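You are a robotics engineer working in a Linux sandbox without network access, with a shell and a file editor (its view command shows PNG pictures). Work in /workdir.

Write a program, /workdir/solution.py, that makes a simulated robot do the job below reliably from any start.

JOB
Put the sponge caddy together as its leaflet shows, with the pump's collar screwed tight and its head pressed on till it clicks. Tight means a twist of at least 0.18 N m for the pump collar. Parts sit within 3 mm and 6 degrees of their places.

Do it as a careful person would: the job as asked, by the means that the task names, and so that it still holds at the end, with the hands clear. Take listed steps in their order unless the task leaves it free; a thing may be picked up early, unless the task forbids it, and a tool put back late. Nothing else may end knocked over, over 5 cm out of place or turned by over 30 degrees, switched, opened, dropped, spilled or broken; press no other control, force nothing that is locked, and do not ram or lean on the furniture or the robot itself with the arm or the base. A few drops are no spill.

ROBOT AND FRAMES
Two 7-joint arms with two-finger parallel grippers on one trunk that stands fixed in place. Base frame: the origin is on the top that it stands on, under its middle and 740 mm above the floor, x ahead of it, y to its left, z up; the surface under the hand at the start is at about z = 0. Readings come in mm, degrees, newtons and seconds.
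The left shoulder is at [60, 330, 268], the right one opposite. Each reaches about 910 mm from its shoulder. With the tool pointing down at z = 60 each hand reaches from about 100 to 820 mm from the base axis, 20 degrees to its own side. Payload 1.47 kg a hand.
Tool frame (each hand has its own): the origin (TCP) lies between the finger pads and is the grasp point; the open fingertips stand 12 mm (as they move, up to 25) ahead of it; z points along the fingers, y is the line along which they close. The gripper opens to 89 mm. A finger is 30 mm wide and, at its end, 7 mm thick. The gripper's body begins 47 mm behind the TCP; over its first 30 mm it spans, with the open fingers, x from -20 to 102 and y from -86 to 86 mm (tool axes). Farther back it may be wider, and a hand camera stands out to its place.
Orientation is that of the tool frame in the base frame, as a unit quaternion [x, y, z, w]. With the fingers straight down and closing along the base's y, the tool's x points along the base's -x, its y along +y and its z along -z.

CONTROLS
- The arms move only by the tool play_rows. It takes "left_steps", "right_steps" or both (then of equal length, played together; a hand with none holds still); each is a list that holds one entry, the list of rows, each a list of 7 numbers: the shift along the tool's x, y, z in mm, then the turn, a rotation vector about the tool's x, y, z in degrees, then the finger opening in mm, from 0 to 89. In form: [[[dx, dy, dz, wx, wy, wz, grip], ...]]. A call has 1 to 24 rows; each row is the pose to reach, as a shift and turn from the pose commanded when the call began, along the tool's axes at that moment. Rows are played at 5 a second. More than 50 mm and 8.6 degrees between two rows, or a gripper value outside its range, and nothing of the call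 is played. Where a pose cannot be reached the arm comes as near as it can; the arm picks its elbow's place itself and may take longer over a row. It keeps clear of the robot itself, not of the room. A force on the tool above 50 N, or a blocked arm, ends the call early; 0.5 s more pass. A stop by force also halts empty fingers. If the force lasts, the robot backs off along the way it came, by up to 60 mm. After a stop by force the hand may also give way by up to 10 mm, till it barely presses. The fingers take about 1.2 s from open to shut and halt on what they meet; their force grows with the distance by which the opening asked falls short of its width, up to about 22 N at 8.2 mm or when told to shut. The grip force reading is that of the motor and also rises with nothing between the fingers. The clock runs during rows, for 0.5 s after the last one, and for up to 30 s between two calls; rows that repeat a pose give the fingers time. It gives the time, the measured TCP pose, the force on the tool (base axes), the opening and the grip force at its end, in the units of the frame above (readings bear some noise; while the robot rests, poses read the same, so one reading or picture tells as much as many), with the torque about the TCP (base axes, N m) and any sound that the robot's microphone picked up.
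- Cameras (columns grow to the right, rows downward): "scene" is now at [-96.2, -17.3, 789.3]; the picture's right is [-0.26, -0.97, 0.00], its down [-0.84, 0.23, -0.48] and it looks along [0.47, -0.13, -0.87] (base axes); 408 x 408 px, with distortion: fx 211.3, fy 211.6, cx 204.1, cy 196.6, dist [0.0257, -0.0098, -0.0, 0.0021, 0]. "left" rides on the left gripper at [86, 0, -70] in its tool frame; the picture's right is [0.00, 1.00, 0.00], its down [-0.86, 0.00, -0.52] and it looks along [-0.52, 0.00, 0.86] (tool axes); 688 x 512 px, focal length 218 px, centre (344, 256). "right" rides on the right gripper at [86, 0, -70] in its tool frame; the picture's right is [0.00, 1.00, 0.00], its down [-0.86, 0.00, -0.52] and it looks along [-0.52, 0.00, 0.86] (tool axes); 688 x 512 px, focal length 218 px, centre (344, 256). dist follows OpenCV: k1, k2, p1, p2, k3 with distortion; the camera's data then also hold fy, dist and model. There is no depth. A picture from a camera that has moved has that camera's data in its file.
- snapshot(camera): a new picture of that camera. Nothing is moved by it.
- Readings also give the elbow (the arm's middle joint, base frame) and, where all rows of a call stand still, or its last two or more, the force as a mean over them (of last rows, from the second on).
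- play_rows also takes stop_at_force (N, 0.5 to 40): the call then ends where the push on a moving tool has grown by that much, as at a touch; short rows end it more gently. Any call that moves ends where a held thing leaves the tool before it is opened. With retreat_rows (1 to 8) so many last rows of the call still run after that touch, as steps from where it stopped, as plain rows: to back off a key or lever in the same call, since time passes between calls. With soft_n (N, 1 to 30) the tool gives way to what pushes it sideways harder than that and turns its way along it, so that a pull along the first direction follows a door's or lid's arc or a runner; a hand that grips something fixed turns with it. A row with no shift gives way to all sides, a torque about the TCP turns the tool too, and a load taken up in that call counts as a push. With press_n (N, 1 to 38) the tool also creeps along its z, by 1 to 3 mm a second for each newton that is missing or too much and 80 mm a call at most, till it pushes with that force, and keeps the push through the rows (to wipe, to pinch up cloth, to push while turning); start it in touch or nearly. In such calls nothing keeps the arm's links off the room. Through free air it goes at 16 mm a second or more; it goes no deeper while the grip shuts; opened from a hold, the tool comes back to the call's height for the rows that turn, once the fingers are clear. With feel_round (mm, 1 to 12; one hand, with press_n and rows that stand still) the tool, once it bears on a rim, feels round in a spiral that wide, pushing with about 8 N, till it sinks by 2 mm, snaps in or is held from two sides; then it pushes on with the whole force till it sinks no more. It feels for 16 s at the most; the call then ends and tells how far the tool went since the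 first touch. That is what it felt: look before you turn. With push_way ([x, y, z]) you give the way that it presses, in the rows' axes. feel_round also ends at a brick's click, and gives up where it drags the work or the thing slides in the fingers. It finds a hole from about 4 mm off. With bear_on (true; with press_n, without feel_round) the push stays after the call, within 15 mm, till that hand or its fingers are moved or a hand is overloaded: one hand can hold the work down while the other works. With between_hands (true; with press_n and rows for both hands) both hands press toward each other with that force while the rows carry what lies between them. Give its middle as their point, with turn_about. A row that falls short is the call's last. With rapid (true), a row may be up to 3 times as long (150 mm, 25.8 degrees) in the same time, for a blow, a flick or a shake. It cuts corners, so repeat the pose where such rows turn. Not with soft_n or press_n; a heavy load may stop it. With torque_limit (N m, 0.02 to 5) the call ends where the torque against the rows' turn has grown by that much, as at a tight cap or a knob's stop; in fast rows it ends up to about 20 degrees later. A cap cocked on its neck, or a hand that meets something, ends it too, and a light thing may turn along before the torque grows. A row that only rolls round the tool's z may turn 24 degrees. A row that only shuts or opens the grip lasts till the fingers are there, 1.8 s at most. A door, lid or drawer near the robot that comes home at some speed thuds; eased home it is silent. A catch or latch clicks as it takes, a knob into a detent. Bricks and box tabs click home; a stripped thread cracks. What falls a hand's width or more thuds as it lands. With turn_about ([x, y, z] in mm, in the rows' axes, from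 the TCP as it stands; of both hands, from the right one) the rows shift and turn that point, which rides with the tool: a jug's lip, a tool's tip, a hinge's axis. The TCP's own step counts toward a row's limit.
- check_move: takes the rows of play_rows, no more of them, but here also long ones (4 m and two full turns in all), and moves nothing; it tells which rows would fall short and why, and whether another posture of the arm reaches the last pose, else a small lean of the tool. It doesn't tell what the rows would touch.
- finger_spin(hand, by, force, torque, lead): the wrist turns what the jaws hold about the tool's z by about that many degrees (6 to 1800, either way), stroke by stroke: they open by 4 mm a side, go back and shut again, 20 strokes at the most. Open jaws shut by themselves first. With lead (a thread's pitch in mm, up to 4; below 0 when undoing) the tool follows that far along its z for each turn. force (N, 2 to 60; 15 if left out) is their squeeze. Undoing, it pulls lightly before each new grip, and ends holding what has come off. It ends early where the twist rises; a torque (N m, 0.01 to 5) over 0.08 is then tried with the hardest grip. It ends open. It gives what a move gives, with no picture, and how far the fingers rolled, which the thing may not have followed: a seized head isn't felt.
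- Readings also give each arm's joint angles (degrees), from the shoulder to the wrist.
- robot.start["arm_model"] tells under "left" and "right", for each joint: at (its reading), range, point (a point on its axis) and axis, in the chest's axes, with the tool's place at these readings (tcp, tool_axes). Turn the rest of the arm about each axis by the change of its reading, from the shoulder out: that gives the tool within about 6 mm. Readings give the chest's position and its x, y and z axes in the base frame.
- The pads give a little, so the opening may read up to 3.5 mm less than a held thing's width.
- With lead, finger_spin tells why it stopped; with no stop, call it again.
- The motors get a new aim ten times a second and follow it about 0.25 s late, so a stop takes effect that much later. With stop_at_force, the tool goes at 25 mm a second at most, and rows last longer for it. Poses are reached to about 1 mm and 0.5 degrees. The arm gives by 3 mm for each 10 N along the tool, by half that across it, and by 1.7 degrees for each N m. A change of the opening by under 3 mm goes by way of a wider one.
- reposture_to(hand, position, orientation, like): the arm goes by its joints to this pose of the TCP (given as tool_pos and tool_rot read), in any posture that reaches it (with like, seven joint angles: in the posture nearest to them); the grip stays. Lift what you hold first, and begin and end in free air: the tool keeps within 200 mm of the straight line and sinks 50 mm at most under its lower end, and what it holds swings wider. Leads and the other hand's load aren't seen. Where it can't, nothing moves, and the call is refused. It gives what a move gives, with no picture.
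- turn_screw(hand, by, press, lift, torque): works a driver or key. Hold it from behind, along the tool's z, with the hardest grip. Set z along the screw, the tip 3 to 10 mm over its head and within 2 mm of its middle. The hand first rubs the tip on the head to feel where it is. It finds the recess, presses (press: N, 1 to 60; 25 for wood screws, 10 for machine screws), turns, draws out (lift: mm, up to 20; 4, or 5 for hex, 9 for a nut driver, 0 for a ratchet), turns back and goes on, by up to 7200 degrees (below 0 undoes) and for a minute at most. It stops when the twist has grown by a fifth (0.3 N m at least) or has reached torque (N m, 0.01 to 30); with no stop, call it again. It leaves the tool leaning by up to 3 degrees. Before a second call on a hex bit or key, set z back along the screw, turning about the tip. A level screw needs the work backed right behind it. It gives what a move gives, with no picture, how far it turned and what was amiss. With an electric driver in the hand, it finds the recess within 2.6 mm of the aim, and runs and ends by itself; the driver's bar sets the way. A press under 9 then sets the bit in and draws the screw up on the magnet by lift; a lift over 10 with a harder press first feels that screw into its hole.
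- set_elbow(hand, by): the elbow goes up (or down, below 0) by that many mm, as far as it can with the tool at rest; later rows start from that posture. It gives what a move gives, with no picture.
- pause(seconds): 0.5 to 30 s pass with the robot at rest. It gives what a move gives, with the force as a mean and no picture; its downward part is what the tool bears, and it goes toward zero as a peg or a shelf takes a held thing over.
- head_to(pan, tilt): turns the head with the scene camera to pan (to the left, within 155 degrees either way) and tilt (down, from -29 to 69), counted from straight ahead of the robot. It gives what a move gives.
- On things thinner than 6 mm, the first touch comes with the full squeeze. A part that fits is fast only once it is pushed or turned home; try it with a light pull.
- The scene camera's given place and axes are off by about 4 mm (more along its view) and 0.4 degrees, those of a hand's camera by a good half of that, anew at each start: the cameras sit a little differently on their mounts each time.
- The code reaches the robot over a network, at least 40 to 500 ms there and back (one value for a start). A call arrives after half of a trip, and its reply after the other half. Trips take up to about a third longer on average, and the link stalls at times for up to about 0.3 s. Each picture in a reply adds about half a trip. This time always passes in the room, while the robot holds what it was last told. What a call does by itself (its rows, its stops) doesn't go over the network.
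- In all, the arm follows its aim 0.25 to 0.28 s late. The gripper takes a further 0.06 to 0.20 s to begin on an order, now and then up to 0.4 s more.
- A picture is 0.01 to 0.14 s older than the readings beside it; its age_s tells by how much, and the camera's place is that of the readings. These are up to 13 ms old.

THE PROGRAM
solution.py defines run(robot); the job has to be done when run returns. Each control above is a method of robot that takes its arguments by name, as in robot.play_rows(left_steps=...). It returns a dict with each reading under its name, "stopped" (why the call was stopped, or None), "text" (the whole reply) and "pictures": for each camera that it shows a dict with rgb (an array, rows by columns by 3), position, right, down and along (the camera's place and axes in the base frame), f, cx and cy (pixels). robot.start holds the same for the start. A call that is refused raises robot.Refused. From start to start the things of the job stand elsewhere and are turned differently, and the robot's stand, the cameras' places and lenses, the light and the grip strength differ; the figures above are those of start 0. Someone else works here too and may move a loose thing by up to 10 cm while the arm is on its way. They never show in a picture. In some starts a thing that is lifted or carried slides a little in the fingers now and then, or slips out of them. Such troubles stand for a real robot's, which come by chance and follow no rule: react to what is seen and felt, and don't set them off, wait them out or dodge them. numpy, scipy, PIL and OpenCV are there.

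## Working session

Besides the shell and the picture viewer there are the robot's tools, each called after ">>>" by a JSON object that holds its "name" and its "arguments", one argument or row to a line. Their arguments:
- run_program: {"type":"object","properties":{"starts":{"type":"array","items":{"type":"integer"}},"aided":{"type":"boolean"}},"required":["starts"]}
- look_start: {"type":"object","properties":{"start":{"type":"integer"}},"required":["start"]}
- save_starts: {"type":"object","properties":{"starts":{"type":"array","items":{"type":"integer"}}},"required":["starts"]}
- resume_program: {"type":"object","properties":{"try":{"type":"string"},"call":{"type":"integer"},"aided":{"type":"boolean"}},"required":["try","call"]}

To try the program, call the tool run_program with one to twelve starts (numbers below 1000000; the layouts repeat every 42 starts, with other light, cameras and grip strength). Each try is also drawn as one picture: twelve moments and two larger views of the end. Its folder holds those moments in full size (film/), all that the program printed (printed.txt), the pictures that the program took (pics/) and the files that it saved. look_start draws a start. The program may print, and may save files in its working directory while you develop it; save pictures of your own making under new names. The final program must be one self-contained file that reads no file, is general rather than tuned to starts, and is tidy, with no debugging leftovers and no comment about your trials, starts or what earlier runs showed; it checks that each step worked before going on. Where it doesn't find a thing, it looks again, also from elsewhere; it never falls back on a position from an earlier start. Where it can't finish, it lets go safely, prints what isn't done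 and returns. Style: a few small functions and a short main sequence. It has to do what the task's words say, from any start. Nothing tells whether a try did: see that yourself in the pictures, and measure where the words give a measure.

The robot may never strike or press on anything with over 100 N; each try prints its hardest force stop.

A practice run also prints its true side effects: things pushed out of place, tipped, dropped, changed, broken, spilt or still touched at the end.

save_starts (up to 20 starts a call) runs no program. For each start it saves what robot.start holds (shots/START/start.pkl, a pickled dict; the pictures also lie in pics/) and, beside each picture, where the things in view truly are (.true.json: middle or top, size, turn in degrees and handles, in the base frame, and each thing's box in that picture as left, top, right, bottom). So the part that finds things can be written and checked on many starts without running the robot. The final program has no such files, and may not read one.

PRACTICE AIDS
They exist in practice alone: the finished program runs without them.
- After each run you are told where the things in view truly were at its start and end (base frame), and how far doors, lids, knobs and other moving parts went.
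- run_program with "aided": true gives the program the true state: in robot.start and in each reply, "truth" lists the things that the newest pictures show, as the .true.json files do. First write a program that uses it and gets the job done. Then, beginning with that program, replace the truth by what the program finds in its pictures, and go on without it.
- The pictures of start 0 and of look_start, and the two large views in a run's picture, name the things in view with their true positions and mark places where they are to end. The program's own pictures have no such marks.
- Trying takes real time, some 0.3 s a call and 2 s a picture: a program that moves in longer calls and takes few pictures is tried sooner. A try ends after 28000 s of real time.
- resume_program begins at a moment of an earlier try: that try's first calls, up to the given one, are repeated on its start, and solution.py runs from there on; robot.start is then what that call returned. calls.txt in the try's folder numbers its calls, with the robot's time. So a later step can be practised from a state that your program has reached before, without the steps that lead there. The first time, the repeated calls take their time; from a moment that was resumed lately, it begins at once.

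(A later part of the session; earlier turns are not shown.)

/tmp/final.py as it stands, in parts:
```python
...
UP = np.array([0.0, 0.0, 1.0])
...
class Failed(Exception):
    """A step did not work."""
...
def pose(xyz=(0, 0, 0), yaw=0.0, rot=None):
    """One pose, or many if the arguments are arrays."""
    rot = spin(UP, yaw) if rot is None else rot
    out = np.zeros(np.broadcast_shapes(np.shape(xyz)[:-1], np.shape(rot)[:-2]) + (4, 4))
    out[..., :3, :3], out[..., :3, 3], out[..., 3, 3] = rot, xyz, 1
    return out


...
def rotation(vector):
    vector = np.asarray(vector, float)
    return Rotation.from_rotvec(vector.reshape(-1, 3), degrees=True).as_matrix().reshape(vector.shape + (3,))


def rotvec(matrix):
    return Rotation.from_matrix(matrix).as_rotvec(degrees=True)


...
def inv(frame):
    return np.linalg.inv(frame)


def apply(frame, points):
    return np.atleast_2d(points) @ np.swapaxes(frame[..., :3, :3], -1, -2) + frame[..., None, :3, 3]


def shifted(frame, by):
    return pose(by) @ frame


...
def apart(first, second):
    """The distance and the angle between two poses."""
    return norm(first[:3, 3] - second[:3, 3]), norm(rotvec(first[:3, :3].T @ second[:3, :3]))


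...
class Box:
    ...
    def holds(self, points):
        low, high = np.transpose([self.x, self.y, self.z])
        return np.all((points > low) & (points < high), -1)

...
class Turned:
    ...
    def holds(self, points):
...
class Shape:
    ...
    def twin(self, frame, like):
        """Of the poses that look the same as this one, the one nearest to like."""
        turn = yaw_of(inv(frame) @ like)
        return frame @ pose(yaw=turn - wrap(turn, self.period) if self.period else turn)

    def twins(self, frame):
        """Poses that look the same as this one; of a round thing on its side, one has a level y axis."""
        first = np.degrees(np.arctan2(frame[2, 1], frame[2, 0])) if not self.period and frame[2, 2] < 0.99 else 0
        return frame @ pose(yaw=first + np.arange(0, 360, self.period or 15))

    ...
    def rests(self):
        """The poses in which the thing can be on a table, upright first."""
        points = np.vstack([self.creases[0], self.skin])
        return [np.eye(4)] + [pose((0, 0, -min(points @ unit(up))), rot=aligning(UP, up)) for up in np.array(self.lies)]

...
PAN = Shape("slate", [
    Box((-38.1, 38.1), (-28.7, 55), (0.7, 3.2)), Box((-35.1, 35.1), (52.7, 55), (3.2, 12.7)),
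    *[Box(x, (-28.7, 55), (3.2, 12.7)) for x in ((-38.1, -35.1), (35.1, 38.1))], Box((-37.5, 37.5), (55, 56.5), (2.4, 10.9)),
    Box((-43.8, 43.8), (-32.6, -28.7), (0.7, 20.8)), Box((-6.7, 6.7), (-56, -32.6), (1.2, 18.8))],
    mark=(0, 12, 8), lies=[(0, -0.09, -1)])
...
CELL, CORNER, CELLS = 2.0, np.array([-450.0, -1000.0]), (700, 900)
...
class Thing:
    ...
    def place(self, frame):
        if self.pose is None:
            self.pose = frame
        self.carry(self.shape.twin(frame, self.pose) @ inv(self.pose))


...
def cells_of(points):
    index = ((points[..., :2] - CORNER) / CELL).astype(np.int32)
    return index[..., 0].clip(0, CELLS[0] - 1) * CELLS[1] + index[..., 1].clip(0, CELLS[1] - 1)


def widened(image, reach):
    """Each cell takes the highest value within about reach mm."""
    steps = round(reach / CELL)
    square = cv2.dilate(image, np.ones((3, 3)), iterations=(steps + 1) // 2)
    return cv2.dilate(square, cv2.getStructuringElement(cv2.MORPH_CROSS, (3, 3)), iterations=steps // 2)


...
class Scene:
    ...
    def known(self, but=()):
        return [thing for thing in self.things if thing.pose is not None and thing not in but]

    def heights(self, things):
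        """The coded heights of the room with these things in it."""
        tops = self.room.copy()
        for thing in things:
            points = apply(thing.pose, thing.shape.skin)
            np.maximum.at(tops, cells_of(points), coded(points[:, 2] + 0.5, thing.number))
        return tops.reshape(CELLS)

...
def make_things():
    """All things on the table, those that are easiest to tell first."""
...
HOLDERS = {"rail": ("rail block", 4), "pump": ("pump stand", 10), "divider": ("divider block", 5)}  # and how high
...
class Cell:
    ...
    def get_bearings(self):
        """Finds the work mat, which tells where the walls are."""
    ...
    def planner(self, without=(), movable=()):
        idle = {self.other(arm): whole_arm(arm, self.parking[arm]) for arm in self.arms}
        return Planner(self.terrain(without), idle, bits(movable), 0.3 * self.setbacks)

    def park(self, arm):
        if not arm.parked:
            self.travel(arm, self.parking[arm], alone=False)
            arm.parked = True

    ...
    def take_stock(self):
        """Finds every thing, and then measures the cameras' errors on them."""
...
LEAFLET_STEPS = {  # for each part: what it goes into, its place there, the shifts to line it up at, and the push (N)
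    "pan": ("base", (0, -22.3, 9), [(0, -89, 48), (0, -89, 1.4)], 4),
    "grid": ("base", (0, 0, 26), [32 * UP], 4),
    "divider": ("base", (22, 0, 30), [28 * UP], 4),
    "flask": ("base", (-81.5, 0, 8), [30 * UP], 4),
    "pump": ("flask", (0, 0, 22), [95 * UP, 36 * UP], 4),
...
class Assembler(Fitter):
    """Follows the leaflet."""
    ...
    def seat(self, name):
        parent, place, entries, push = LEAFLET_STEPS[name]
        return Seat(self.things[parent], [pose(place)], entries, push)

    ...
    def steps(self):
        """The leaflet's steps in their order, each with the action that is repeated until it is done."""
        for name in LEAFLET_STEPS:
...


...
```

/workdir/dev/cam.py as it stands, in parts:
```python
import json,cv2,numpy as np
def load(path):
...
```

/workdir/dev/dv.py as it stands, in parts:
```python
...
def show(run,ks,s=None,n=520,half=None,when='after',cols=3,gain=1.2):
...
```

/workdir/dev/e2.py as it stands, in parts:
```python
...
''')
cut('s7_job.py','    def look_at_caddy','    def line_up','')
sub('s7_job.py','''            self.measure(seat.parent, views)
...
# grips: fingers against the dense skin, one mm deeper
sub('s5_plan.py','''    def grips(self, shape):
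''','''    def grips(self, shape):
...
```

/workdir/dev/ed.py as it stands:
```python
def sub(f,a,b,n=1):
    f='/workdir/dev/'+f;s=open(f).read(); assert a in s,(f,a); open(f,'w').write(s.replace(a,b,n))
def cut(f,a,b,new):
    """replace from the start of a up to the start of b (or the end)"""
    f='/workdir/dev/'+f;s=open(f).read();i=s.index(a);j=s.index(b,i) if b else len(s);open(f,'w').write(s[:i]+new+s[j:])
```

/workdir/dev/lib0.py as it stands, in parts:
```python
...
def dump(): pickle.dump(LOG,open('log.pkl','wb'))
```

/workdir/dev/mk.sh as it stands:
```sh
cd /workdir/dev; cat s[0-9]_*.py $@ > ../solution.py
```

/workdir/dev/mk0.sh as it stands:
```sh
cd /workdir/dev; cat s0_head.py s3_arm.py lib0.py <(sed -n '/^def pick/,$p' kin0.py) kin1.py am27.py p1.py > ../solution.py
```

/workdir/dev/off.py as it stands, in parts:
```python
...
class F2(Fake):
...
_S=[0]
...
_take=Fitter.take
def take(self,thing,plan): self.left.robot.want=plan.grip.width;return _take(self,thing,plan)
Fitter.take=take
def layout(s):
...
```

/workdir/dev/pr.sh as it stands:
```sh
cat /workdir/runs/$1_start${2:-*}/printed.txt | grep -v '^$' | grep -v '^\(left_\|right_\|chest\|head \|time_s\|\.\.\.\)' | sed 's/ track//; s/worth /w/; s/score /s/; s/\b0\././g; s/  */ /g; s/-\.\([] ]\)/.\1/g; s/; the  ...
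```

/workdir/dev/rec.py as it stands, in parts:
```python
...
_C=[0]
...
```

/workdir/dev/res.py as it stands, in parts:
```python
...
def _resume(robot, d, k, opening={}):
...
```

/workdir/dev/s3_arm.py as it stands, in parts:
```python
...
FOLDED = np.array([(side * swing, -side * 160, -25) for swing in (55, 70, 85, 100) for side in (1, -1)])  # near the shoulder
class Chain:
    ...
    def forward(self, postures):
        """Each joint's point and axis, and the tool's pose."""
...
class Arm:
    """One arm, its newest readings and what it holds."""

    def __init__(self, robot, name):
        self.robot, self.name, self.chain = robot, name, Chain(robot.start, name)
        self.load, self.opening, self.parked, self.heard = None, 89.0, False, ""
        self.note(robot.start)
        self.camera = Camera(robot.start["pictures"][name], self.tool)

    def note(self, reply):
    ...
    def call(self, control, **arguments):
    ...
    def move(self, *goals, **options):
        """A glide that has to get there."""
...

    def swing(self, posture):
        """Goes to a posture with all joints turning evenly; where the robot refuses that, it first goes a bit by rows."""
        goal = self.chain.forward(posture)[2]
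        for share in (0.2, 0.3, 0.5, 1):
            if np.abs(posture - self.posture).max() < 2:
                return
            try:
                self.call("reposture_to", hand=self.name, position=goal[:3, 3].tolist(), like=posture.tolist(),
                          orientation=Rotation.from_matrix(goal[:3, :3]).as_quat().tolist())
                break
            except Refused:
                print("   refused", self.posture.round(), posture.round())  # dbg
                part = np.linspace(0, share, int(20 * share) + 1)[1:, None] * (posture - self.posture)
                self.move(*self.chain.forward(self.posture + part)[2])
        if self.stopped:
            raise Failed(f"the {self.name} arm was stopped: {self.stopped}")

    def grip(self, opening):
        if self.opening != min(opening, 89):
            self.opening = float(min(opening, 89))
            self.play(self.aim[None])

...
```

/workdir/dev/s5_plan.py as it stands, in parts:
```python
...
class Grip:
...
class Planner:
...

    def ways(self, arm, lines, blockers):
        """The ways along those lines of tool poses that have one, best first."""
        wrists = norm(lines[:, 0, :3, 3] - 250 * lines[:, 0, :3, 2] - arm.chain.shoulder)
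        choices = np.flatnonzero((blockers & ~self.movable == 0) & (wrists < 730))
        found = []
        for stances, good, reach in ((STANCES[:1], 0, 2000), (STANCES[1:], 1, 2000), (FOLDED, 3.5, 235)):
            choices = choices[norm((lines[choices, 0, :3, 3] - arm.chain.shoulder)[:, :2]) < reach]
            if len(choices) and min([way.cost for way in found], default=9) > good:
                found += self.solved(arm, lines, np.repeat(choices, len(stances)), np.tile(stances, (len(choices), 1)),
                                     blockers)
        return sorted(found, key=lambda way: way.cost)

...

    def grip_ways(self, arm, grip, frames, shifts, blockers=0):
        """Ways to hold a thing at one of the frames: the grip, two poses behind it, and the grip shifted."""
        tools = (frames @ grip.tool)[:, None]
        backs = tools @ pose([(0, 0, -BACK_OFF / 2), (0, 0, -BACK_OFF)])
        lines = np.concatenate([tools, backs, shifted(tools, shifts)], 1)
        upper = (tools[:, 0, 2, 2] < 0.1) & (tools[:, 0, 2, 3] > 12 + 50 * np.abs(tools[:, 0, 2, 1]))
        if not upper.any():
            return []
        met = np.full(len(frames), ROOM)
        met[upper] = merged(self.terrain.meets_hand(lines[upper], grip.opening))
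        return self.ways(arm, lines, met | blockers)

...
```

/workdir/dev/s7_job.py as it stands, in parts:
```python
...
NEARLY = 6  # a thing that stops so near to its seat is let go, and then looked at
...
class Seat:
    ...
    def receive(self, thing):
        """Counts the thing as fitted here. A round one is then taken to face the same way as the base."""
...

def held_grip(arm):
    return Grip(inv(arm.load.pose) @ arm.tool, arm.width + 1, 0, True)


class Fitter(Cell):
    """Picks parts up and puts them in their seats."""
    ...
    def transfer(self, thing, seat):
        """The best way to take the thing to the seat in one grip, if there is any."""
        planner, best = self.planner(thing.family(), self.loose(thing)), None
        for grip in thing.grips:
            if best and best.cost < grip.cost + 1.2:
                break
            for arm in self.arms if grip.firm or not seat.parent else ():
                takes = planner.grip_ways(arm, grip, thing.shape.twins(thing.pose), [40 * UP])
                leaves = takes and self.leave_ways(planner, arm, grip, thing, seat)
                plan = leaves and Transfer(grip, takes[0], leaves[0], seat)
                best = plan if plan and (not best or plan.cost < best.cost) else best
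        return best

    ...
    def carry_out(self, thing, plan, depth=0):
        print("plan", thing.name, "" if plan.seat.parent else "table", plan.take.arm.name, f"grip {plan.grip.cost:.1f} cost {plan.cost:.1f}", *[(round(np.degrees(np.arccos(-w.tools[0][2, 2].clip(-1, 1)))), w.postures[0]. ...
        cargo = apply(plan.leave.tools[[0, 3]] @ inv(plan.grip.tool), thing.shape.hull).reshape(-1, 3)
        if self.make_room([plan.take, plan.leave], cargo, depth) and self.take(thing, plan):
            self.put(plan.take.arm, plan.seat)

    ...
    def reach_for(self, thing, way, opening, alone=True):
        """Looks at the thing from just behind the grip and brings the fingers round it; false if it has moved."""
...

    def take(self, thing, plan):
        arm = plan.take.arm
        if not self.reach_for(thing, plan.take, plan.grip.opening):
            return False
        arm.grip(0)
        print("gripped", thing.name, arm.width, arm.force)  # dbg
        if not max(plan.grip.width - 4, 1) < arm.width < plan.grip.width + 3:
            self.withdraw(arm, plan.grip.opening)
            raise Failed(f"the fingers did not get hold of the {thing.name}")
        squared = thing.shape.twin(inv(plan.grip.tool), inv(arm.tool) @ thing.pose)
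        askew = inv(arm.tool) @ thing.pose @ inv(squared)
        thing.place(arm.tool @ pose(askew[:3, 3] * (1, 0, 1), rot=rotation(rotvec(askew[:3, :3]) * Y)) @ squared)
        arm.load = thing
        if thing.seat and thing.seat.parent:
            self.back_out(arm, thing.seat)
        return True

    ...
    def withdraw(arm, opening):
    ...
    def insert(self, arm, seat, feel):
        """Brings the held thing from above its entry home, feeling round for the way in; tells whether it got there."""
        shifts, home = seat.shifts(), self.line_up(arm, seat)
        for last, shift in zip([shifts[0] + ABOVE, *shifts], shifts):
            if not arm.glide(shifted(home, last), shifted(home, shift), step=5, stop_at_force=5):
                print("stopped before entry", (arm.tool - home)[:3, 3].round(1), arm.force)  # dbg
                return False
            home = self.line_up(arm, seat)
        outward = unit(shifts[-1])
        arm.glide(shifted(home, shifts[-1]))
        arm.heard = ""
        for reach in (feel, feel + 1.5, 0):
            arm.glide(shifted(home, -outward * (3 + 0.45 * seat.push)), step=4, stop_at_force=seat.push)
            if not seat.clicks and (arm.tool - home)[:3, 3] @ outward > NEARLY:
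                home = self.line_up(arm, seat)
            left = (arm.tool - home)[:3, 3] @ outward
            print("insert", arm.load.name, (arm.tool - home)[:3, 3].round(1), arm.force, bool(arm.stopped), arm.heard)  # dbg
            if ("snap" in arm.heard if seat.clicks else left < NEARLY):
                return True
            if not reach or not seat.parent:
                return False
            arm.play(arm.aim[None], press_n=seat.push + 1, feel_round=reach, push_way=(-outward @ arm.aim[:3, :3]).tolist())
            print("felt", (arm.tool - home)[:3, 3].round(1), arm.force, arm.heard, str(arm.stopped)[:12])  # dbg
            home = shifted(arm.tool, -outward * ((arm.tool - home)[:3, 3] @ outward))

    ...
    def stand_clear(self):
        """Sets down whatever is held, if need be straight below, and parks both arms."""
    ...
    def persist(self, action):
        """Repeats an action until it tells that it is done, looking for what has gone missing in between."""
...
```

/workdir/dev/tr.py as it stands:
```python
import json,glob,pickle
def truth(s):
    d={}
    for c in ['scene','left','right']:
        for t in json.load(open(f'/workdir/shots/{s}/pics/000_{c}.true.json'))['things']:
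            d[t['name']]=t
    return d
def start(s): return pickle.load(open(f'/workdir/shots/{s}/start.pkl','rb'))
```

```bash
cd /workdir/dev; python - <<'E'
from ed import *
cut('s3_arm.py','    def swing(self, posture):','    def grip(self','''    def reposture(self, posture):
        """Goes to a posture with all joints turning evenly; false if the robot refuses."""
        goal = self.chain.forward(posture)[2]
        try:
            self.call("reposture_to", hand=self.name, position=goal[:3, 3].tolist(), like=posture.tolist(),
                      orientation=Rotation.from_matrix(goal[:3, :3]).as_quat().tolist())
        except Refused as refusal:
            print("   refused", self.posture.round(), posture.round(), str(refusal)[30:])  # dbg
            return False
        if self.stopped:
            raise Failed(f"the {self.name} arm was stopped: {self.stopped}")
        return True

    def swing(self, posture):
        """Goes to a posture, in stages if the robot refuses to do it in one, and the last bit by rows if need be."""
        for _ in range(8):
            rest = posture - self.posture
            if np.abs(rest).max() < 2 or self.reposture(posture):
                return
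            if np.abs(rest).max() < 12:
                return self.move(self.chain.forward(posture)[2])
            if not any(self.reposture(self.posture + share * rest) for share in (0.5, 0.7, 0.35, 0.2, 0.1)):
                break
        raise Failed(f"the {self.name} arm finds no way to its next posture")

''')
E
cat > p8.py <<'E'

def run(robot):
    cell=_resume(robot,'032_start107','step1',{'right':0.0})
    arm=cell.right
    print(arm.posture)
    a=arm.posture;b=np.array([66.,6,0,126,0,48,66])
    print(arm.chain.forward(np.linspace(a,b,11))[2][:,:3,3].round())
    arm.swing(b);print(arm.posture)
    arm.swing(a);print(arm.posture)
E
bash mk.sh rec.py res.py p8.py
```

```text
(no output)
```

>>> {"name": "resume_program", "arguments": {
  "try": "032_start107",
  "call": 68
}}

```text
start 107: the program ran to its end; ended at 213 s after 27 calls; force stops 0; side effects: caddy pan is still touched; picture: runs/034_start107/film.png
truly, at the start (base frame, mm): caddy base middle [401.0, -159.0, 27.0], turned -82.0 degrees; drip pan middle [200.0, -407.0, 11.0], turned -93.0 degrees; drain grid middle [385.0, -420.0, 16.0], turned -23.0 degrees; sponge divider middle [521.0, -387.0, 30.0], turned -84.0 degrees; soap flask middle [113.0, -86.0, 56.0], turned 155.0 degrees; pump unit middle [471.0, 16.0, 76.0], turned -104.0 degrees; brush pot middle [168.0, -240.0, 24.0], turned -78.0 degrees; knob brush middle [279.0, -148.0, 40.0], turned 135.0 degrees; rail bow middle [524.0, -210.0, 75.0], turned -90.0 degrees; pump collar middle [510.0, 101.0, 10.0], turned -99.0 degrees; pump head middle [203.0, -150.0, 11.0], turned -16.0 degrees; turned pump stand middle [471.0, 16.0, 50.0], turned -104.0 degrees; long drilled block middle [525.0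, -210.0, 17.0], turned -90.0 degrees; leaflet middle [683.0, -179.0, 133.0], turned -90.0 degrees; slotted block middle [521.0, -387.0, 11.0], turned -84.0 degrees; scrap tray middle [305.0, 200.0, 11.0], turned 0.0 degrees
truly, at the end (base frame, mm): caddy base middle [401.0, -159.0, 27.0], turned -82.0 degrees; drip pan middle [199.0, -408.0, 116.0], turned -93.0 degrees; drain grid middle [385.0, -420.0, 16.0], turned -23.0 degrees; sponge divider middle [521.0, -387.0, 30.0], turned -84.0 degrees; soap flask middle [113.0, -86.0, 56.0], turned 155.0 degrees; pump unit middle [471.0, 16.0, 76.0], turned -104.0 degrees; brush pot middle [168.0, -240.0, 24.0], turned -78.0 degrees; knob brush middle [279.0, -148.0, 40.0], turned 135.0 degrees; rail bow middle [524.0, -210.0, 75.0], turned -90.0 degrees; pump collar middle [510.0, 101.0, 10.0], turned -99.0 degrees; pump head middle [203.0, -150.0, 11.0], turned -16.0 degrees; slotted block middle [521.0, -387.0, 11.0], turned -84.0 degrees; long drilled block middle [525.0, -210.0, 17.0], turned -90.0 degrees
[ -50.6  -32.5   21.3  161.3 -165.2  -50.3  141.3]
[[ 190. -371.  134.]
 [ 288. -320.  141.]
 [ 370. -261.  167.]
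 [ 433. -203.  201.]
 [ 476. -150.  230.]
 [ 500. -103.  246.]
 [ 502.  -59.  244.]
 [ 480.  -15.  225.]
 [ 431.   27.  195.]
 [ 353.   65.  162.]
 [ 249.   95.  136.]]
   refused [ -51.  -32.   21.  161. -165.  -50.  141.] [ 66.   6.   0. 126.   0.  48.  66.] it found no way there; nothing moved
   refused [ -51.  -32.   21.  161. -165.  -50.  141.] [  8. -13.  11. 144. -83.  -1. 104.] it found no way there; nothing moved
   refused [ -51.  -32.   21.  161. -165.  -50.  141.] [ 31.  -6.   6. 137. -50.  19.  89.] it found no way there; nothing moved
   refused [ -13.  -20.   17.  150. -104.  -17.  112.] [ 66.   6.   0. 126.   0.  48.  66.] it found no way there; nothing moved
   refused [ -13.  -20.   17.  150. -104.  -17.  112.] [ 26.  -7.   8. 138. -52.  16.  89.] it found no way there; nothing moved
   refused [ -13.  -20.   17.  150. -104.  -17.  112.] [ 42.  -2.   5. 133. -31.  28.  80.] it found no way there; nothing moved
   refused [ -13.  -20.   17.  150. -104.  -17.  112.] [ 15. -11.  11. 141. -68.   6.  96.] it found no way there; nothing moved
   refused [  2. -15.  14. 145. -84.  -4. 104.] [ 66.   6.   0. 126.   0.  48.  66.] it found no way there; nothing moved
[ 62.8   6.    3.2 126.   -0.2  48.1  66.2]
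   refused [ 63.   6.   3. 126.  -0.  48.  66.] [ -51.  -32.   21.  161. -165.  -50.  141.] it found no way there; nothing moved
   refused [  4. -13.  14. 144. -81.  -2. 102.] [ -51.  -32.   21.  161. -165.  -50.  141.] it found no way there; nothing moved
   refused [  4. -13.  14. 144. -81.  -2. 102.] [ -23.  -23.   18.  153. -123.  -26.  122.] it found no way there; nothing moved
   refused [  4. -13.  14. 144. -81.  -2. 102.] [ -34.  -27.   19.  156. -140.  -36.  130.] it found no way there; nothing moved
   refused [ -16.  -20.   17.  151. -108.  -19.  114.] [ -51.  -32.   21.  161. -165.  -50.  141.] it found no way there; nothing moved
   refused [ -36.  -27.   21.  156. -135.  -36.  125.] [ -51.  -32.   21.  161. -165.  -50.  141.] it found no way there; nothing moved
   refused [ -46.  -30.   23.  159. -148.  -44.  131.] [ -51.  -32.   21.  161. -165.  -50.  141.] it found no way there; nothing moved
   refused [ -51.  -32.   24.  160. -155.  -48.  134.] [ -51.  -32.   21.  161. -165.  -50.  141.] it found no way there; nothing moved
[ -49.8  -32.6   20.3  161.2 -165.7  -50.5  141.3]
```

```bash
cd /workdir/dev; python - <<'E'
from ed import *
sub('s3_arm.py','for _ in range(8):\n            rest','for _ in range(12):\n            rest')
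sub('s3_arm.py','self.load, self.opening, self.parked, self.heard = None, 89.0, False, ""','self.load, self.hold, self.opening, self.parked, self.heard = None, None, 89.0, False, ""')
sub('s3_arm.py','its newest readings and what it holds."""','its newest readings, what it holds (load) and with which grip (hold)."""')
sub('s5_plan.py','def ways(self, arm, lines, blockers):\n        """The ways along those lines of tool poses that have one, best first."""','def ways(self, arm, lines, blockers, fold=False):\n        """The ways along those lines of tool poses that have one, best first; with fold, also with a folded wrist."""')
sub('s5_plan.py','(FOLDED, 3.5, 235)):','(FOLDED, 3.5, 235 * fold)):')
sub('s5_plan.py','def grip_ways(self, arm, grip, frames, shifts, blockers=0):','def grip_ways(self, arm, grip, frames, shifts, blockers=0, fold=False):')
sub('s5_plan.py','return self.ways(arm, lines, met | blockers)','return self.ways(arm, lines, met | blockers, fold)')
sub('s7_job.py','takes = planner.grip_ways(arm, grip, thing.shape.twins(thing.pose), [40 * UP])','takes = planner.grip_ways(arm, grip, thing.shape.twins(thing.pose), [40 * UP], fold=True)')
sub('s7_job.py','''def held_grip(arm):
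    return Grip(inv(arm.load.pose) @ arm.tool, arm.width + 1, 0, True)
''','''def held_grip(arm):
    """The grip on the held thing: as it was planned, unless the thing has shifted in the fingers."""
    tool = inv(arm.load.pose) @ arm.tool
    return arm.hold if max(apart(tool, arm.hold.tool)) < 3.5 else replace(arm.hold, tool=tool)
''')
cut('s7_job.py','    def take(self, thing, plan):','        if thing.seat and thing.seat.parent:\n            self.back_out','''    def take(self, thing, way, grip):
        """Grips the thing, which squares it up between the fingers, and draws it out of any seat."""
        arm = way.arm
        if not self.reach_for(thing, way, grip.opening):
            return False
        arm.grip(0)
        print("gripped", thing.name, arm.width, arm.force)  # dbg
        if not max(grip.width - 4, 1) < arm.width < grip.width + 3:
            self.withdraw(arm, grip.opening)
            raise Failed(f"the fingers did not get hold of the {thing.name}")
        thing.pose = thing.shape.twin(thing.pose, arm.tool @ inv(grip.tool))
        askew = inv(arm.tool) @ thing.pose @ grip.tool
        thing.place(arm.tool @ pose(askew[:3, 3] * (1, 0, 1), rot=rotation(rotvec(askew[:3, :3]) * Y)) @ inv(grip.tool))
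        arm.load, arm.hold = thing, grip
''')
sub('s7_job.py','self.take(thing, plan):','self.take(thing, plan.take, plan.grip):')
sub('off.py',"def take(self,thing,plan): self.left.robot.want=plan.grip.width;return _take(self,thing,plan)","def take(self,thing,way,grip): self.left.robot.want=grip.width;return _take(self,thing,way,grip)")
E
cat >> res.py <<'E'


def _carry_on(robot, d, k, last=99, opening={}):
    """resume at checkpoint k (1 = prepare) and go on up to checkpoint last"""
    cell=_resume(robot,d,f'step{k}',opening);_C[0]=k-1
    try:
        for name,action in ([('prepare',cell.prepare)]+list(cell.steps()))[k-1:last]:
            print('=====',name);cell.persist(action)
    except Exception:
        import traceback;traceback.print_exc()
    cell.stand_clear();print('\n'*3+'.'*1500)
E
cat > rs.sh <<'E'
# rs.sh RUN_startS k [last]
cd /workdir/dev; echo "
def run(robot): _carry_on(robot,'$1',$2,${3:-99})" > p9.py; bash mk.sh rec.py res.py p9.py; grep "checkpoint $2 " ../runs/$1/printed.txt
E
bash rs.sh 032_start107 4 4; timeout 300 python off.py 17 23 2
```

```text
checkpoint 4 call 141
17 ok  31s 372 maxcost 3.6 SITES2 pan>pan pan>flask pan>pan
23 ok  20s 375 maxcost 6.0 SITES3 >pan pan>brush
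2 ok  29s 428 maxcost 4.1 SITES5 MOVED >pan pan>pan pan>head
```

>>> {"name": "resume_program", "arguments": {
  "try": "032_start107",
  "call": 141
}}

```text
start 107: the program ran to its end; ended at 409 s after 28 calls; force stops 0; side effects: none; picture: runs/035_start107/film.png
truly, at the start (base frame, mm): caddy base middle [401.0, -159.0, 27.0], turned -82.0 degrees; drip pan middle [200.0, -407.0, 11.0], turned -93.0 degrees; drain grid middle [385.0, -420.0, 16.0], turned -23.0 degrees; sponge divider middle [521.0, -387.0, 30.0], turned -84.0 degrees; soap flask middle [113.0, -86.0, 56.0], turned 155.0 degrees; pump unit middle [471.0, 16.0, 76.0], turned -104.0 degrees; brush pot middle [168.0, -240.0, 24.0], turned -78.0 degrees; knob brush middle [279.0, -148.0, 40.0], turned 135.0 degrees; rail bow middle [524.0, -210.0, 75.0], turned -90.0 degrees; pump collar middle [510.0, 101.0, 10.0], turned -99.0 degrees; pump head middle [203.0, -150.0, 11.0], turned -16.0 degrees; turned pump stand middle [471.0, 16.0, 50.0], turned -104.0 degrees; long drilled block middle [525.0, -210.0, 17.0], turned -90.0 degrees; leaflet middle [683.0, -179.0, 133.0], turned -90.0 degrees; slotted block middle [521.0, -387.0, 11.0], turned -84.0 degrees; scrap tray middle [305.0, 200.0, 11.0], turned 0.0 degrees
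truly, at the end (base frame, mm): caddy base middle [397.0, -160.0, 27.0], turned -83.0 degrees; drip pan middle [259.0, 57.0, 11.0], turned -90.0 degrees; drain grid middle [397.0, -161.0, 42.0], turned 97.0 degrees; sponge divider middle [398.0, -182.0, 55.0], turned 97.0 degrees; soap flask middle [113.0, -86.0, 56.0], turned 155.0 degrees; pump unit middle [471.0, 16.0, 76.0], turned -104.0 degrees; brush pot middle [168.0, -240.0, 24.0], turned -78.0 degrees; knob brush middle [393.0, 75.0, 40.0], turned 145.0 degrees; rail bow middle [524.0, -210.0, 75.0], turned -90.0 degrees; pump collar middle [510.0, 101.0, 10.0], turned -99.0 degrees; pump head middle [203.0, -150.0, 11.0], turned -16.0 degrees
ivider worth 0.59 [0.63] score 0.70 [ 0.  -0.   0.2] [-0.1  0.   0. ] 
[3]  track base worth 0.84 [0.66] score 0.70 [0.3 0.1 0. ] [ 0. -0. -0.] 
[4]  track divider worth 0.59 [0.57 0.49] score 0.67 [-0.4 -0.  -0.1] [-0.  -0.5 -0. ] 
[5]  track base worth 0.81 [0.64] score 0.69 [-0.4  0.1  0. ] [ 0. -0. -0.] 
[6]  track divider worth 0.50 [0.51 0.4  0.34] score 0.58 [-0.1 -0.1  0.1] [ 0.1 -0.2 -0. ] 
insert divider [-0.3 -0.   6.8] [-0.1 -0.4  0.9] True 
felt [-1.2 -0.   6.5] [-0.5 -0.4  5.1]  None
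[7]  track base worth 0.83 [0.62] score 0.72 [-0.4 -0.   0. ] [ 0.  -0.  -0.1] 
[8]  track divider worth 0.50 [0.52 0.39 0.5 ] score 0.56 [-0.1  0.1  0.1] [ 0.  -0.1  0.1] 
insert divider [-0.8  0.1  6.4] [1.3 0.2 1. ] True 
felt [-5.4 -0.2  5.9] [1.2 0.2 4.6]  None
insert divider [ 0.1 -0.1  6. ] [ 0.5 -0.5  0.1] True 
[9]  track base worth 0.83 [0.31 0.52 0.49] score 0.78 [-3.8 -1.2  0. ] [ 0.   0.1 -0.8] 
[10]  track divider worth 0.83 [0.67] score 0.71 [0.1 0.  0. ] [-0.   0.  -0.2] 



............................................................................................................................................................................................................................................................................................................................................................................................................................................................................................................................................................................................................................................................................................................................................................................................................................................................................................................................................................................................................................................................................................................................................................................................................................................................................................................................................................................................................................................................................................................................................................
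```

```bash
cd /workdir/dev; bash pr.sh 035 107 170 | head -20; sed 's/{"[a-z]* joints allow[^]]*\].}//; s/, "[a-z]* joints allow[^]]*\].//' ../runs/035_start107/trace.txt | cut -c1-200 | tail -22; python -c "
from dv import *
show(35,[1,6,8,10],107,480,70,cols=2)"
```

```text
===== fit the divider
checkpoint 4 call 0
plan divider right grip .6 cost 1.8 (2, [-6, 14, 0, 129, -3, 37, -11], 0) (0, [23, -4, 0, 147, 0, 37, -165], 0)
[0] divider w0.83 [.62] s0.66 [. .2 . ] [.2 . .2] 
gripped divider 3.7 [-.2 -.3 .4]
[1] base w0.86 [.64] s0.67 [ .2 . . ] [. . .] 
[2] divider w0.59 [.63] s0.70 [ . . .2] [-.1 . . ] 
[3] base w0.84 [.66] s0.70 [.3 .1 . ] [ . . .] 
[4] divider w0.59 [.57 .49] s0.67 [-.4 . -.1] [. -.5 . ] 
[5] base w0.81 [.64] s0.69 [-.4 .1 . ] [ . . .] 
[6] divider w0.50 [.51 .4 .34] s0.58 [-.1 -.1 .1] [ .1 -.2 . ] 
insert divider [-.3 . 6.8] [-.1 -.4 .9] True 
felt [-1.2 . 6.5] [-.5 -.4 5.1] None
[7] base w0.83 [.62] s0.72 [-.4 . . ] [ . . -.1] 
[8] divider w0.50 [.52 .39 .5 ] s0.56 [-.1 .1 .1] [ . -.1 .1] 
insert divider [-.8 .1 6.4] [1.3 .2 1. ] True 
felt [-5.4 -.2 5.9] [1.2 .2 4.6] None
insert divider [ .1 -.1 6. ] [ .5 -.5 .1] True 
[9] base w0.83 [.31 .52 .49] s0.78 [-3.8 -1.2 . ] [ . .1 -.8] 
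[10] divider w0.83 [.67] s0.71 [.1 . . ] [. . -.2] 
1 r play  1 [-0.0, 0.0, 0.0, -0.0, -0.0, -0.0, 16.0] -> [401.6, -157.9, 132.1] F [-0.5, 0.1, 0.9] T [-0.02, 0.0, 0.02] w 16.2 
2 r play  2 [-0.1, -0.0, -44.9, 0.0, 0.0, 0.2, 16.0] -> [399.6, -160.3, 178.2] F [0.2, 0.4, 0.1] T [-0.01, 0.0, 0.01] w 16.2 
3 r repo  1 [] -> [521.7, -384.7, 180.2] F [-0.7, -0.1, -0.1] T [0.01, -0.01, 0.02] w 16.2 
4 r play  4 [-0.2, -1.4, 45.1, -0.1, -0.0, 0.1, 16.0] -> [522.2, -384.7, 134.9] F [0.0, 0.0, -1.4] T [0.0, 0.01, 0.0] w 16.2 
6 r play  3 [-0.2, -0.0, 34.9, 0.2, -0.0, -0.2, 16.0] -> [521.1, -385.1, 101.4] F [0.5, -0.7, 0.1] T [0.03, 0.04, -0.02] w 16.2 
7 r play {'stop_at_force': 5} 10 [0.1, 0.1, 35.4, 0.1, -0.0, -0.0, 16.0] -> [520.2, -385.9, 63.8] F [0.3, 0.1, 0.0] T [0.02, 0.03, 0.01] w 16.2 
8 r play  1 [0.0, 0.0, 0.0, 0.0, 0.0, 0.0, 0.0] -> [520.2, -385.9, 63.8] F [-0.2, -0.3, 0.4] T [0.02, -0.03, 0.0] w 3.7 
9 r play  10 [-1.1, 3.5, -149.3, -0.0, 0.0, 0.0, 0.0] -> [519.9, -385.7, 213.6] F [-0.1, 0.7, 0.4] T [0.0, 0.01, 0.02] w 3.7 
10 r repo  1 [] -> [403.9, -180.8, 213.3] F [0.7, 0.0, -0.1] T [-0.01, -0.04, -0.02] w 3.7 
11 r play  5 [0.4, 0.3, 75.3, -0.1, -0.0, -0.1, 0.0] -> [403.8, -180.7, 136.6] F [0.4, 0.3, 0.9] T [0.01, -0.03, -0.02] w 3.7 
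13 r play {'stop_at_force': 5} 8 [-1.2, -0.1, 20.7, 0.2, -0.0, 0.1, 0.0] -> [404.8, -179.7, 116.7] F [-0.7, 0.4, 0.4] T [-0.01, -0.02, 0.02] w 3.7 
15 r play  3 [0.1, -0.2, 0.0, 0.1, 0.7, 0.1, 0.0] -> [404.5, -180.6, 116.6] F [-0.5, -0.1, -1.0] T [0.02, 0.03, -0.01] w 3.7 
16 r play {'stop_at_force': 4} 11 [-0.4, 0.1, 32.7, 0.0, 0.1, 0.1, 0.0] -> [404.0, -180.4, 95.8] F [-0.1, -0.4, 0.9] T [-0.01, -0.01, -0.03] w 3.7 {'stopped': "stopped in row 8 (right hand): the force
18 r play {'press_n': 5, 'feel_round': 2} 1 [0.0, 0.0, 0.0, 0.0, -0.0, -0.0, 0.0] -> [403.1, -180.4, 95.5] F [-0.5, -0.4, 5.1] T [-0.01, 0.11, -0.07] w 3.7 {"right joints allow a turn about the tool's
19 r play {'stop_at_force': 4} 5 [0.5, 0.1, 11.5, 0.2, 0.0, 0.2, 0.0] -> [403.0, -180.4, 95.5] F [1.3, 0.2, 1.0] T [0.0, 0.06, 0.01] w 3.7 {'stopped': "stopped in row 2 (right hand): the force on the 
21 r play {'press_n': 5, 'feel_round': 3.5} 1 [0.0, 0.0, 0.0, -0.0, -0.0, 0.0, 0.0] -> [398.4, -180.7, 95.0] F [1.2, 0.2, 4.6] T [-0.04, 0.12, 0.04] w 3.7 {"right joints allow a turn about the tool's 
22 r play {'stop_at_force': 4} 5 [-0.0, 0.0, 10.8, -0.0, 0.0, -0.0, 0.0] -> [398.5, -180.8, 95.0] F [0.5, -0.5, 0.1] T [0.01, -0.03, 0.0] w 3.7 {'stopped': "stopped in row 2 (right hand): the force on
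23 r play  1 [0.0, -0.0, 0.0, -0.0, 0.0, -0.0, 16.0] -> [397.7, -180.5, 95.2] F [0.6, -0.5, -1.0] T [0.04, 0.06, 0.01] w 15.7 
24 r play  7 [0.5, 0.3, -70.1, -0.0, 0.0, -0.0, 16.0] -> [396.5, -180.2, 163.2] F [1.2, 0.0, -0.3] T [-0.01, 0.0, -0.05] w 15.7 
26 r repo  1 [] -> [333.0, -429.4, 537.7] F [0.3, -0.1, 0.1] T [0.03, 0.06, 0.02] w 15.7 
27 r play  3 [-0.5, 0.0, -0.3, -0.0, -0.2, -0.1, 16.0] -> [331.8, -430.0, 537.9] F [0.2, 0.4, 0.0] T [-0.02, 0.01, -0.01] w 15.7 
```

View /workdir/dev/a.png

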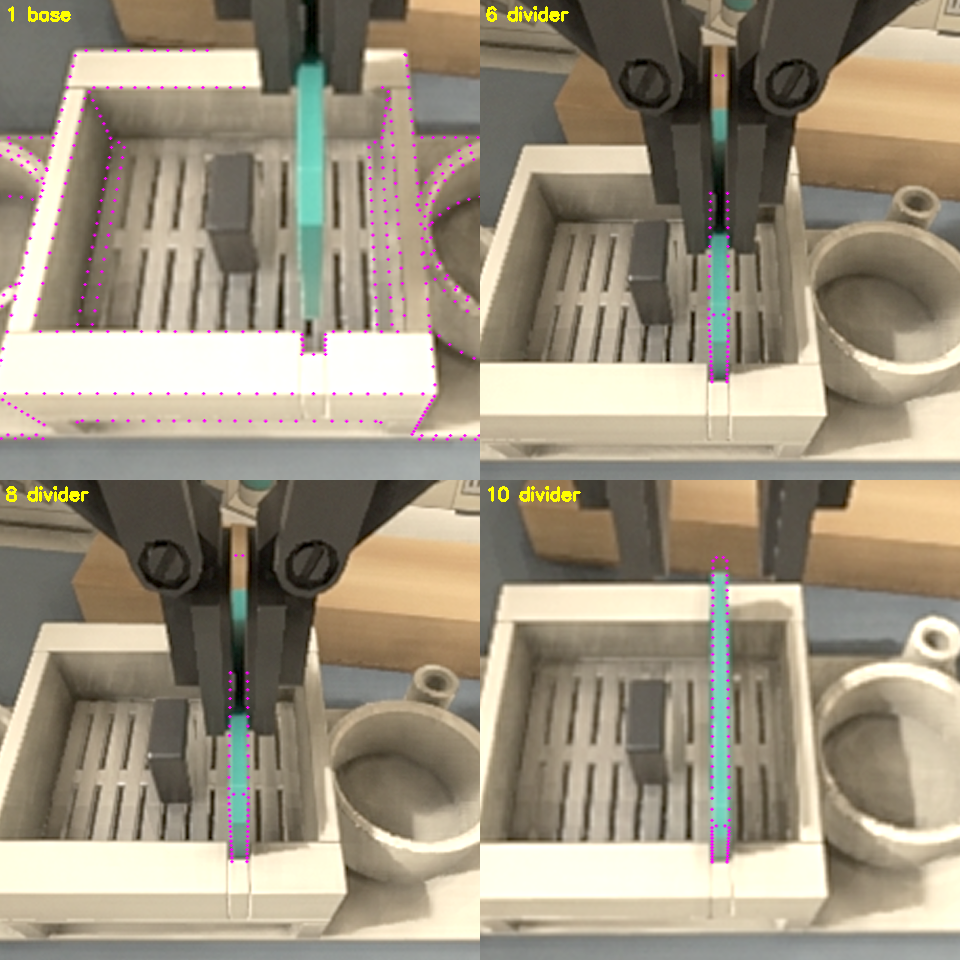

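```bash
cd /workdir/dev; python - <<'E'
from ed import *
sub('s7_job.py','if ("snap" in arm.heard if seat.clicks else left < NEARLY):','if ("snap" in arm.heard if seat.clicks else left < (NEARLY if reach == feel else 2 * NEARLY)):')
E
cat > t31.py <<'E'
"""offline: part lies somewhere in some rest after a drop; can it be fitted?  args: seed count [part] [-v]"""
import sys
from off import *
import off
def trial(s,name,ri,rng,verbose=False):
    off._S[0]=s;f=F2(s);f.s=s;f.held={};buf=io.StringIO();t=time.time();res='ok'
    cell=Assembler(f)
    with contextlib.redirect_stdout(buf):
        cell.get_bearings();cell.take_stock()
        site=pickle.load(open(f'/tmp/site{s}.pkl','rb')) if os.path.exists(f'/tmp/site{s}.pkl') else None
        if site is None:
            cell.persist(cell.prepare);cell.persist(partial(cell.advance,cell.things['pan'],cell.seat('pan')))
            site={n:t_.pose for n,t_ in cell.things.items()};pickle.dump(site,open(f'/tmp/site{s}.pkl','wb'))
            return trial(s,name,ri,rng,verbose)
        for n,p in site.items(): cell.things[n].pose=p
        for n in LEAFLET_STEPS:
            if n==name: break
            cell.seat(n).receive(cell.things[n])
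        th=cell.things[name];a,b=th.middle,cell.things['base'].middle
        if name=='pan': a=apply(layout(s)['pan'],PAN.middle)[0]
        tops=widened(cell.scene.heights(cell.scene.known([th])),2).ravel()
        for _ in range(2000):
            p=(a+rng.uniform()*(b-a)+rng.normal(size=3)*45)*(1,1,0);rest=th.shape.rests[ri]
            fr=pose(p,rng.uniform(0,360))@shifted(rest,-apply(rest,th.shape.middle)[0]*(1,1,0))
            if not tops[cells_of(apply(fr,th.shape.hull))].any(): break
        th.pose=fr;th.seat=cell.seat(name)
        for arm in cell.arms: cell.park(arm)
    buf=io.StringIO()
    try:
        with contextlib.redirect_stdout(buf):
            cell.persist(partial(cell.advance,th,cell.seat(name)))
    except Failed as e: res='FAILED '+str(e)
    except Exception: res='CRASH '+' | '.join(l.strip() for l in traceback.format_exc().split('\n') if l.startswith('  File') or 'Error' in l)[-260:]
    L=buf.getvalue().split('\n')
    if verbose: print('\n'.join(l for l in L if l.strip() and not l.startswith(('    settle','gripped','insert'))))
    ev=[l.split()[1]+('T' if ' table ' in l else '')+':'+l.split('cost ')[1].split()[0] if l.startswith('plan') else '!'+l[:-14][-22:] for l in L if l.startswith('plan') or 'trying again' in l]
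    gap=CELL*cv2.distanceTransform(np.uint8(tops==0).reshape(CELLS),cv2.DIST_L2,5).ravel()[cells_of(apply(fr,th.shape.hull))].min()
    print(name,ri,f'L{s}',res,f'{time.time()-t:.0f}s',apply(fr,th.shape.middle)[0,:2].round(),f'gap {gap:.0f}',' '.join(ev[:9]),flush=True)
if __name__=='__main__':
    v='-v' in sys.argv;A=[a for a in sys.argv[1:] if a!='-v']
    cases=[(n,i) for n in LEAFLET_STEPS for i in range(len(make_things()[n].shape.rests)) if not(i==0 and n in HOLDERS)]
    for seed in map(int,A[0].split(',')):
        for k,(n,i) in enumerate(cases):
            if len(A)>1 and not(n in A[1:] or f'{n}{i}' in A[1:]): continue
            print(seed,end=' ');trial([16,18,19,21,22,23,7,12][(seed+k)%8],n,i,np.random.default_rng(seed*100+k),v)
E
rm -f /tmp/site*.pkl; (timeout 570 python t31.py 1 > /tmp/d1.txt 2>&1 &  timeout 570 python t31.py 2 > /tmp/d2.txt 2>&1; wait); cat /tmp/d1.txt /tmp/d2.txt | cut -c1-220
```

```text
1 1 pan 1 L19 FAILED no hand can get hold of the pan 30s [ 348. -248.] gap 6 !an get hold of the pan !an get hold of the pan !an get hold of the pan !an get hold of the pan !an get hold of the pan !an get hold of the pan
1 grid 0 L21 ok 2s [ 323. -325.] gap 30 grid:0.9
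1 1 1 divider 1 L7 ok 5s [ 422. -298.] gap 18 divider:9.2 collarT:0.6 divider:6.6
1 1 1 pump 1 L18 ok 2s [407. 132.] gap 14 pump:11.3
1 collar 0 L19 ok 8s [431. -22.] gap 16 !get hold of the collar collar:2.4
1 collar 1 L21 ok 14s [ 250. -100.] gap 17 collar:5.6
1 collar 2 L22 ok 42s [286. -76.] gap 42 collarT:9.2 potT:0.6 !seat from where it lay collarT:6.9 !seat from where it lay collar:4.3
1 head 0 L23 ok 2s [ 268. -177.] gap 28 head:1.1
1 head 1 L7 FAILED no hand can get hold of the head 23s [ 345. -289.] gap 18 !n get hold of the head !n get hold of the head !n get hold of the head !n get hold of the head !n get hold of the head !n get hold of the head
1 head 2 L12 FAILED no hand can get hold of the head 28s [ 285. -128.] gap 31 !n get hold of the head !n get hold of the head !n get hold of the head !n get hold of the head !n get hold of the head !n get hold of the hea
1 head 3 L16 FAILED no hand can get hold of the head 30s [ 252. -173.] gap 48 !n get hold of the head !n get hold of the head !n get hold of the head !n get hold of the head !n get hold of the head !n get hold of the hea
1 pot 0 L18 ok 2s [224.  34.] gap 81 pot:0.8
1 pot 1 L19 ok 23s [216. -13.] gap 46 potT:5.1 pot:1.3
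1 pot 2 L21 ok 44s [335.  73.] gap 50 potT:7.6 !seat from where it lay potT:4.0 pot:0.9
1 brush 0 L22 ok 2s [399.  92.] gap 42 brush:0.7
1 brush 1 L23 ok 18s [378.   8.] gap 12 brushT:5.9 !seat from where it lay brushT:4.4 brush:0.6
1 rail 1 L7 ok 13s [ 364. -242.] gap 6 railT:3.5 !seat from where it lay railT:3.4 !seat from where it lay rail:7.3
2 2 2 grid 0 L22 ok 2s [ 359. -386.] gap 18 grid:1.5
2 grid 1 L23 FAILED no hand can get hold of the grid 24s [ 320. -463.] gap 34 !n get hold of the grid !n get hold of the grid !n get hold of the grid !n get hold of the grid !n get hold of the grid !n get hold of the gri
2 2 2 flask 0 L16 ok 2s [232. -68.] gap 8 flask:0.6
2 flask 1 L18 ok 2s [327.  90.] gap 17 flask:3.4
2 pump 1 L19 FAILED no hand can get hold of the pump 21s [479.  46.] gap 2 !n get hold of the pump !n get hold of the pump !n get hold of the pump !n get hold of the pump !n get hold of the pump !n get hold of the pump !
2 collar 0 L21 ok 2s [ 246. -300.] gap 54 collar:0.6
2 collar 1 L22 ok 25s [276. -76.] gap 35 collar:4.3
2 collar 2 L23 FAILED no hand can get hold of the collar 42s [460. -64.] gap 2 !get hold of the collar !get hold of the collar !get hold of the collar !get hold of the collar !get hold of the collar !get hold of the coll
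2 head 0 L7 ok 2s [ 400. -284.] gap 22 head:2.8
2 head 1 L12 FAILED no hand can get hold of the head 26s [ 259. -146.] gap 34 !n get hold of the head !n get hold of the head !n get hold of the head !n get hold of the head !n get hold of the head !n get hold of the hea
2 head 2 L16 FAILED no hand can get hold of the head 30s [221.  -7.] gap 96 !n get hold of the head !n get hold of the head !n get hold of the head !n get hold of the head !n get hold of the head !n get hold of the head 
2 head 3 L18 FAILED no hand can get hold of the head 28s [ 240. -126.] gap 11 !n get hold of the head !n get hold of the head !n get hold of the head !n get hold of the head !n get hold of the head !n get hold of the hea
2 pot 0 L19 ok 2s [236. -52.] gap 11 pot:0.8
2 pot 1 L21 ok 9s [ 429. -166.] gap 4 potT:4.9 pot:3.3
2 pot 2 L22 ok 20s [ 315. -128.] gap 24 potT:6.6 pot:3.5
2 brush 0 L23 ok 2s [383.  68.] gap 48 brush:0.7
2 brush 1 L7 ok 29s [458. -33.] gap 42 brushT:6.4 !route for the left arm !route for the left arm brush:0.6
2 rail 1 L12 FAILED no hand can get hold of the rail 24s [ 374. -248.] gap 10 !n get hold of the rail !n get hold of the rail !n get hold of the rail !n get hold of the rail !n get hold of the rail !n get hold of the rai
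```

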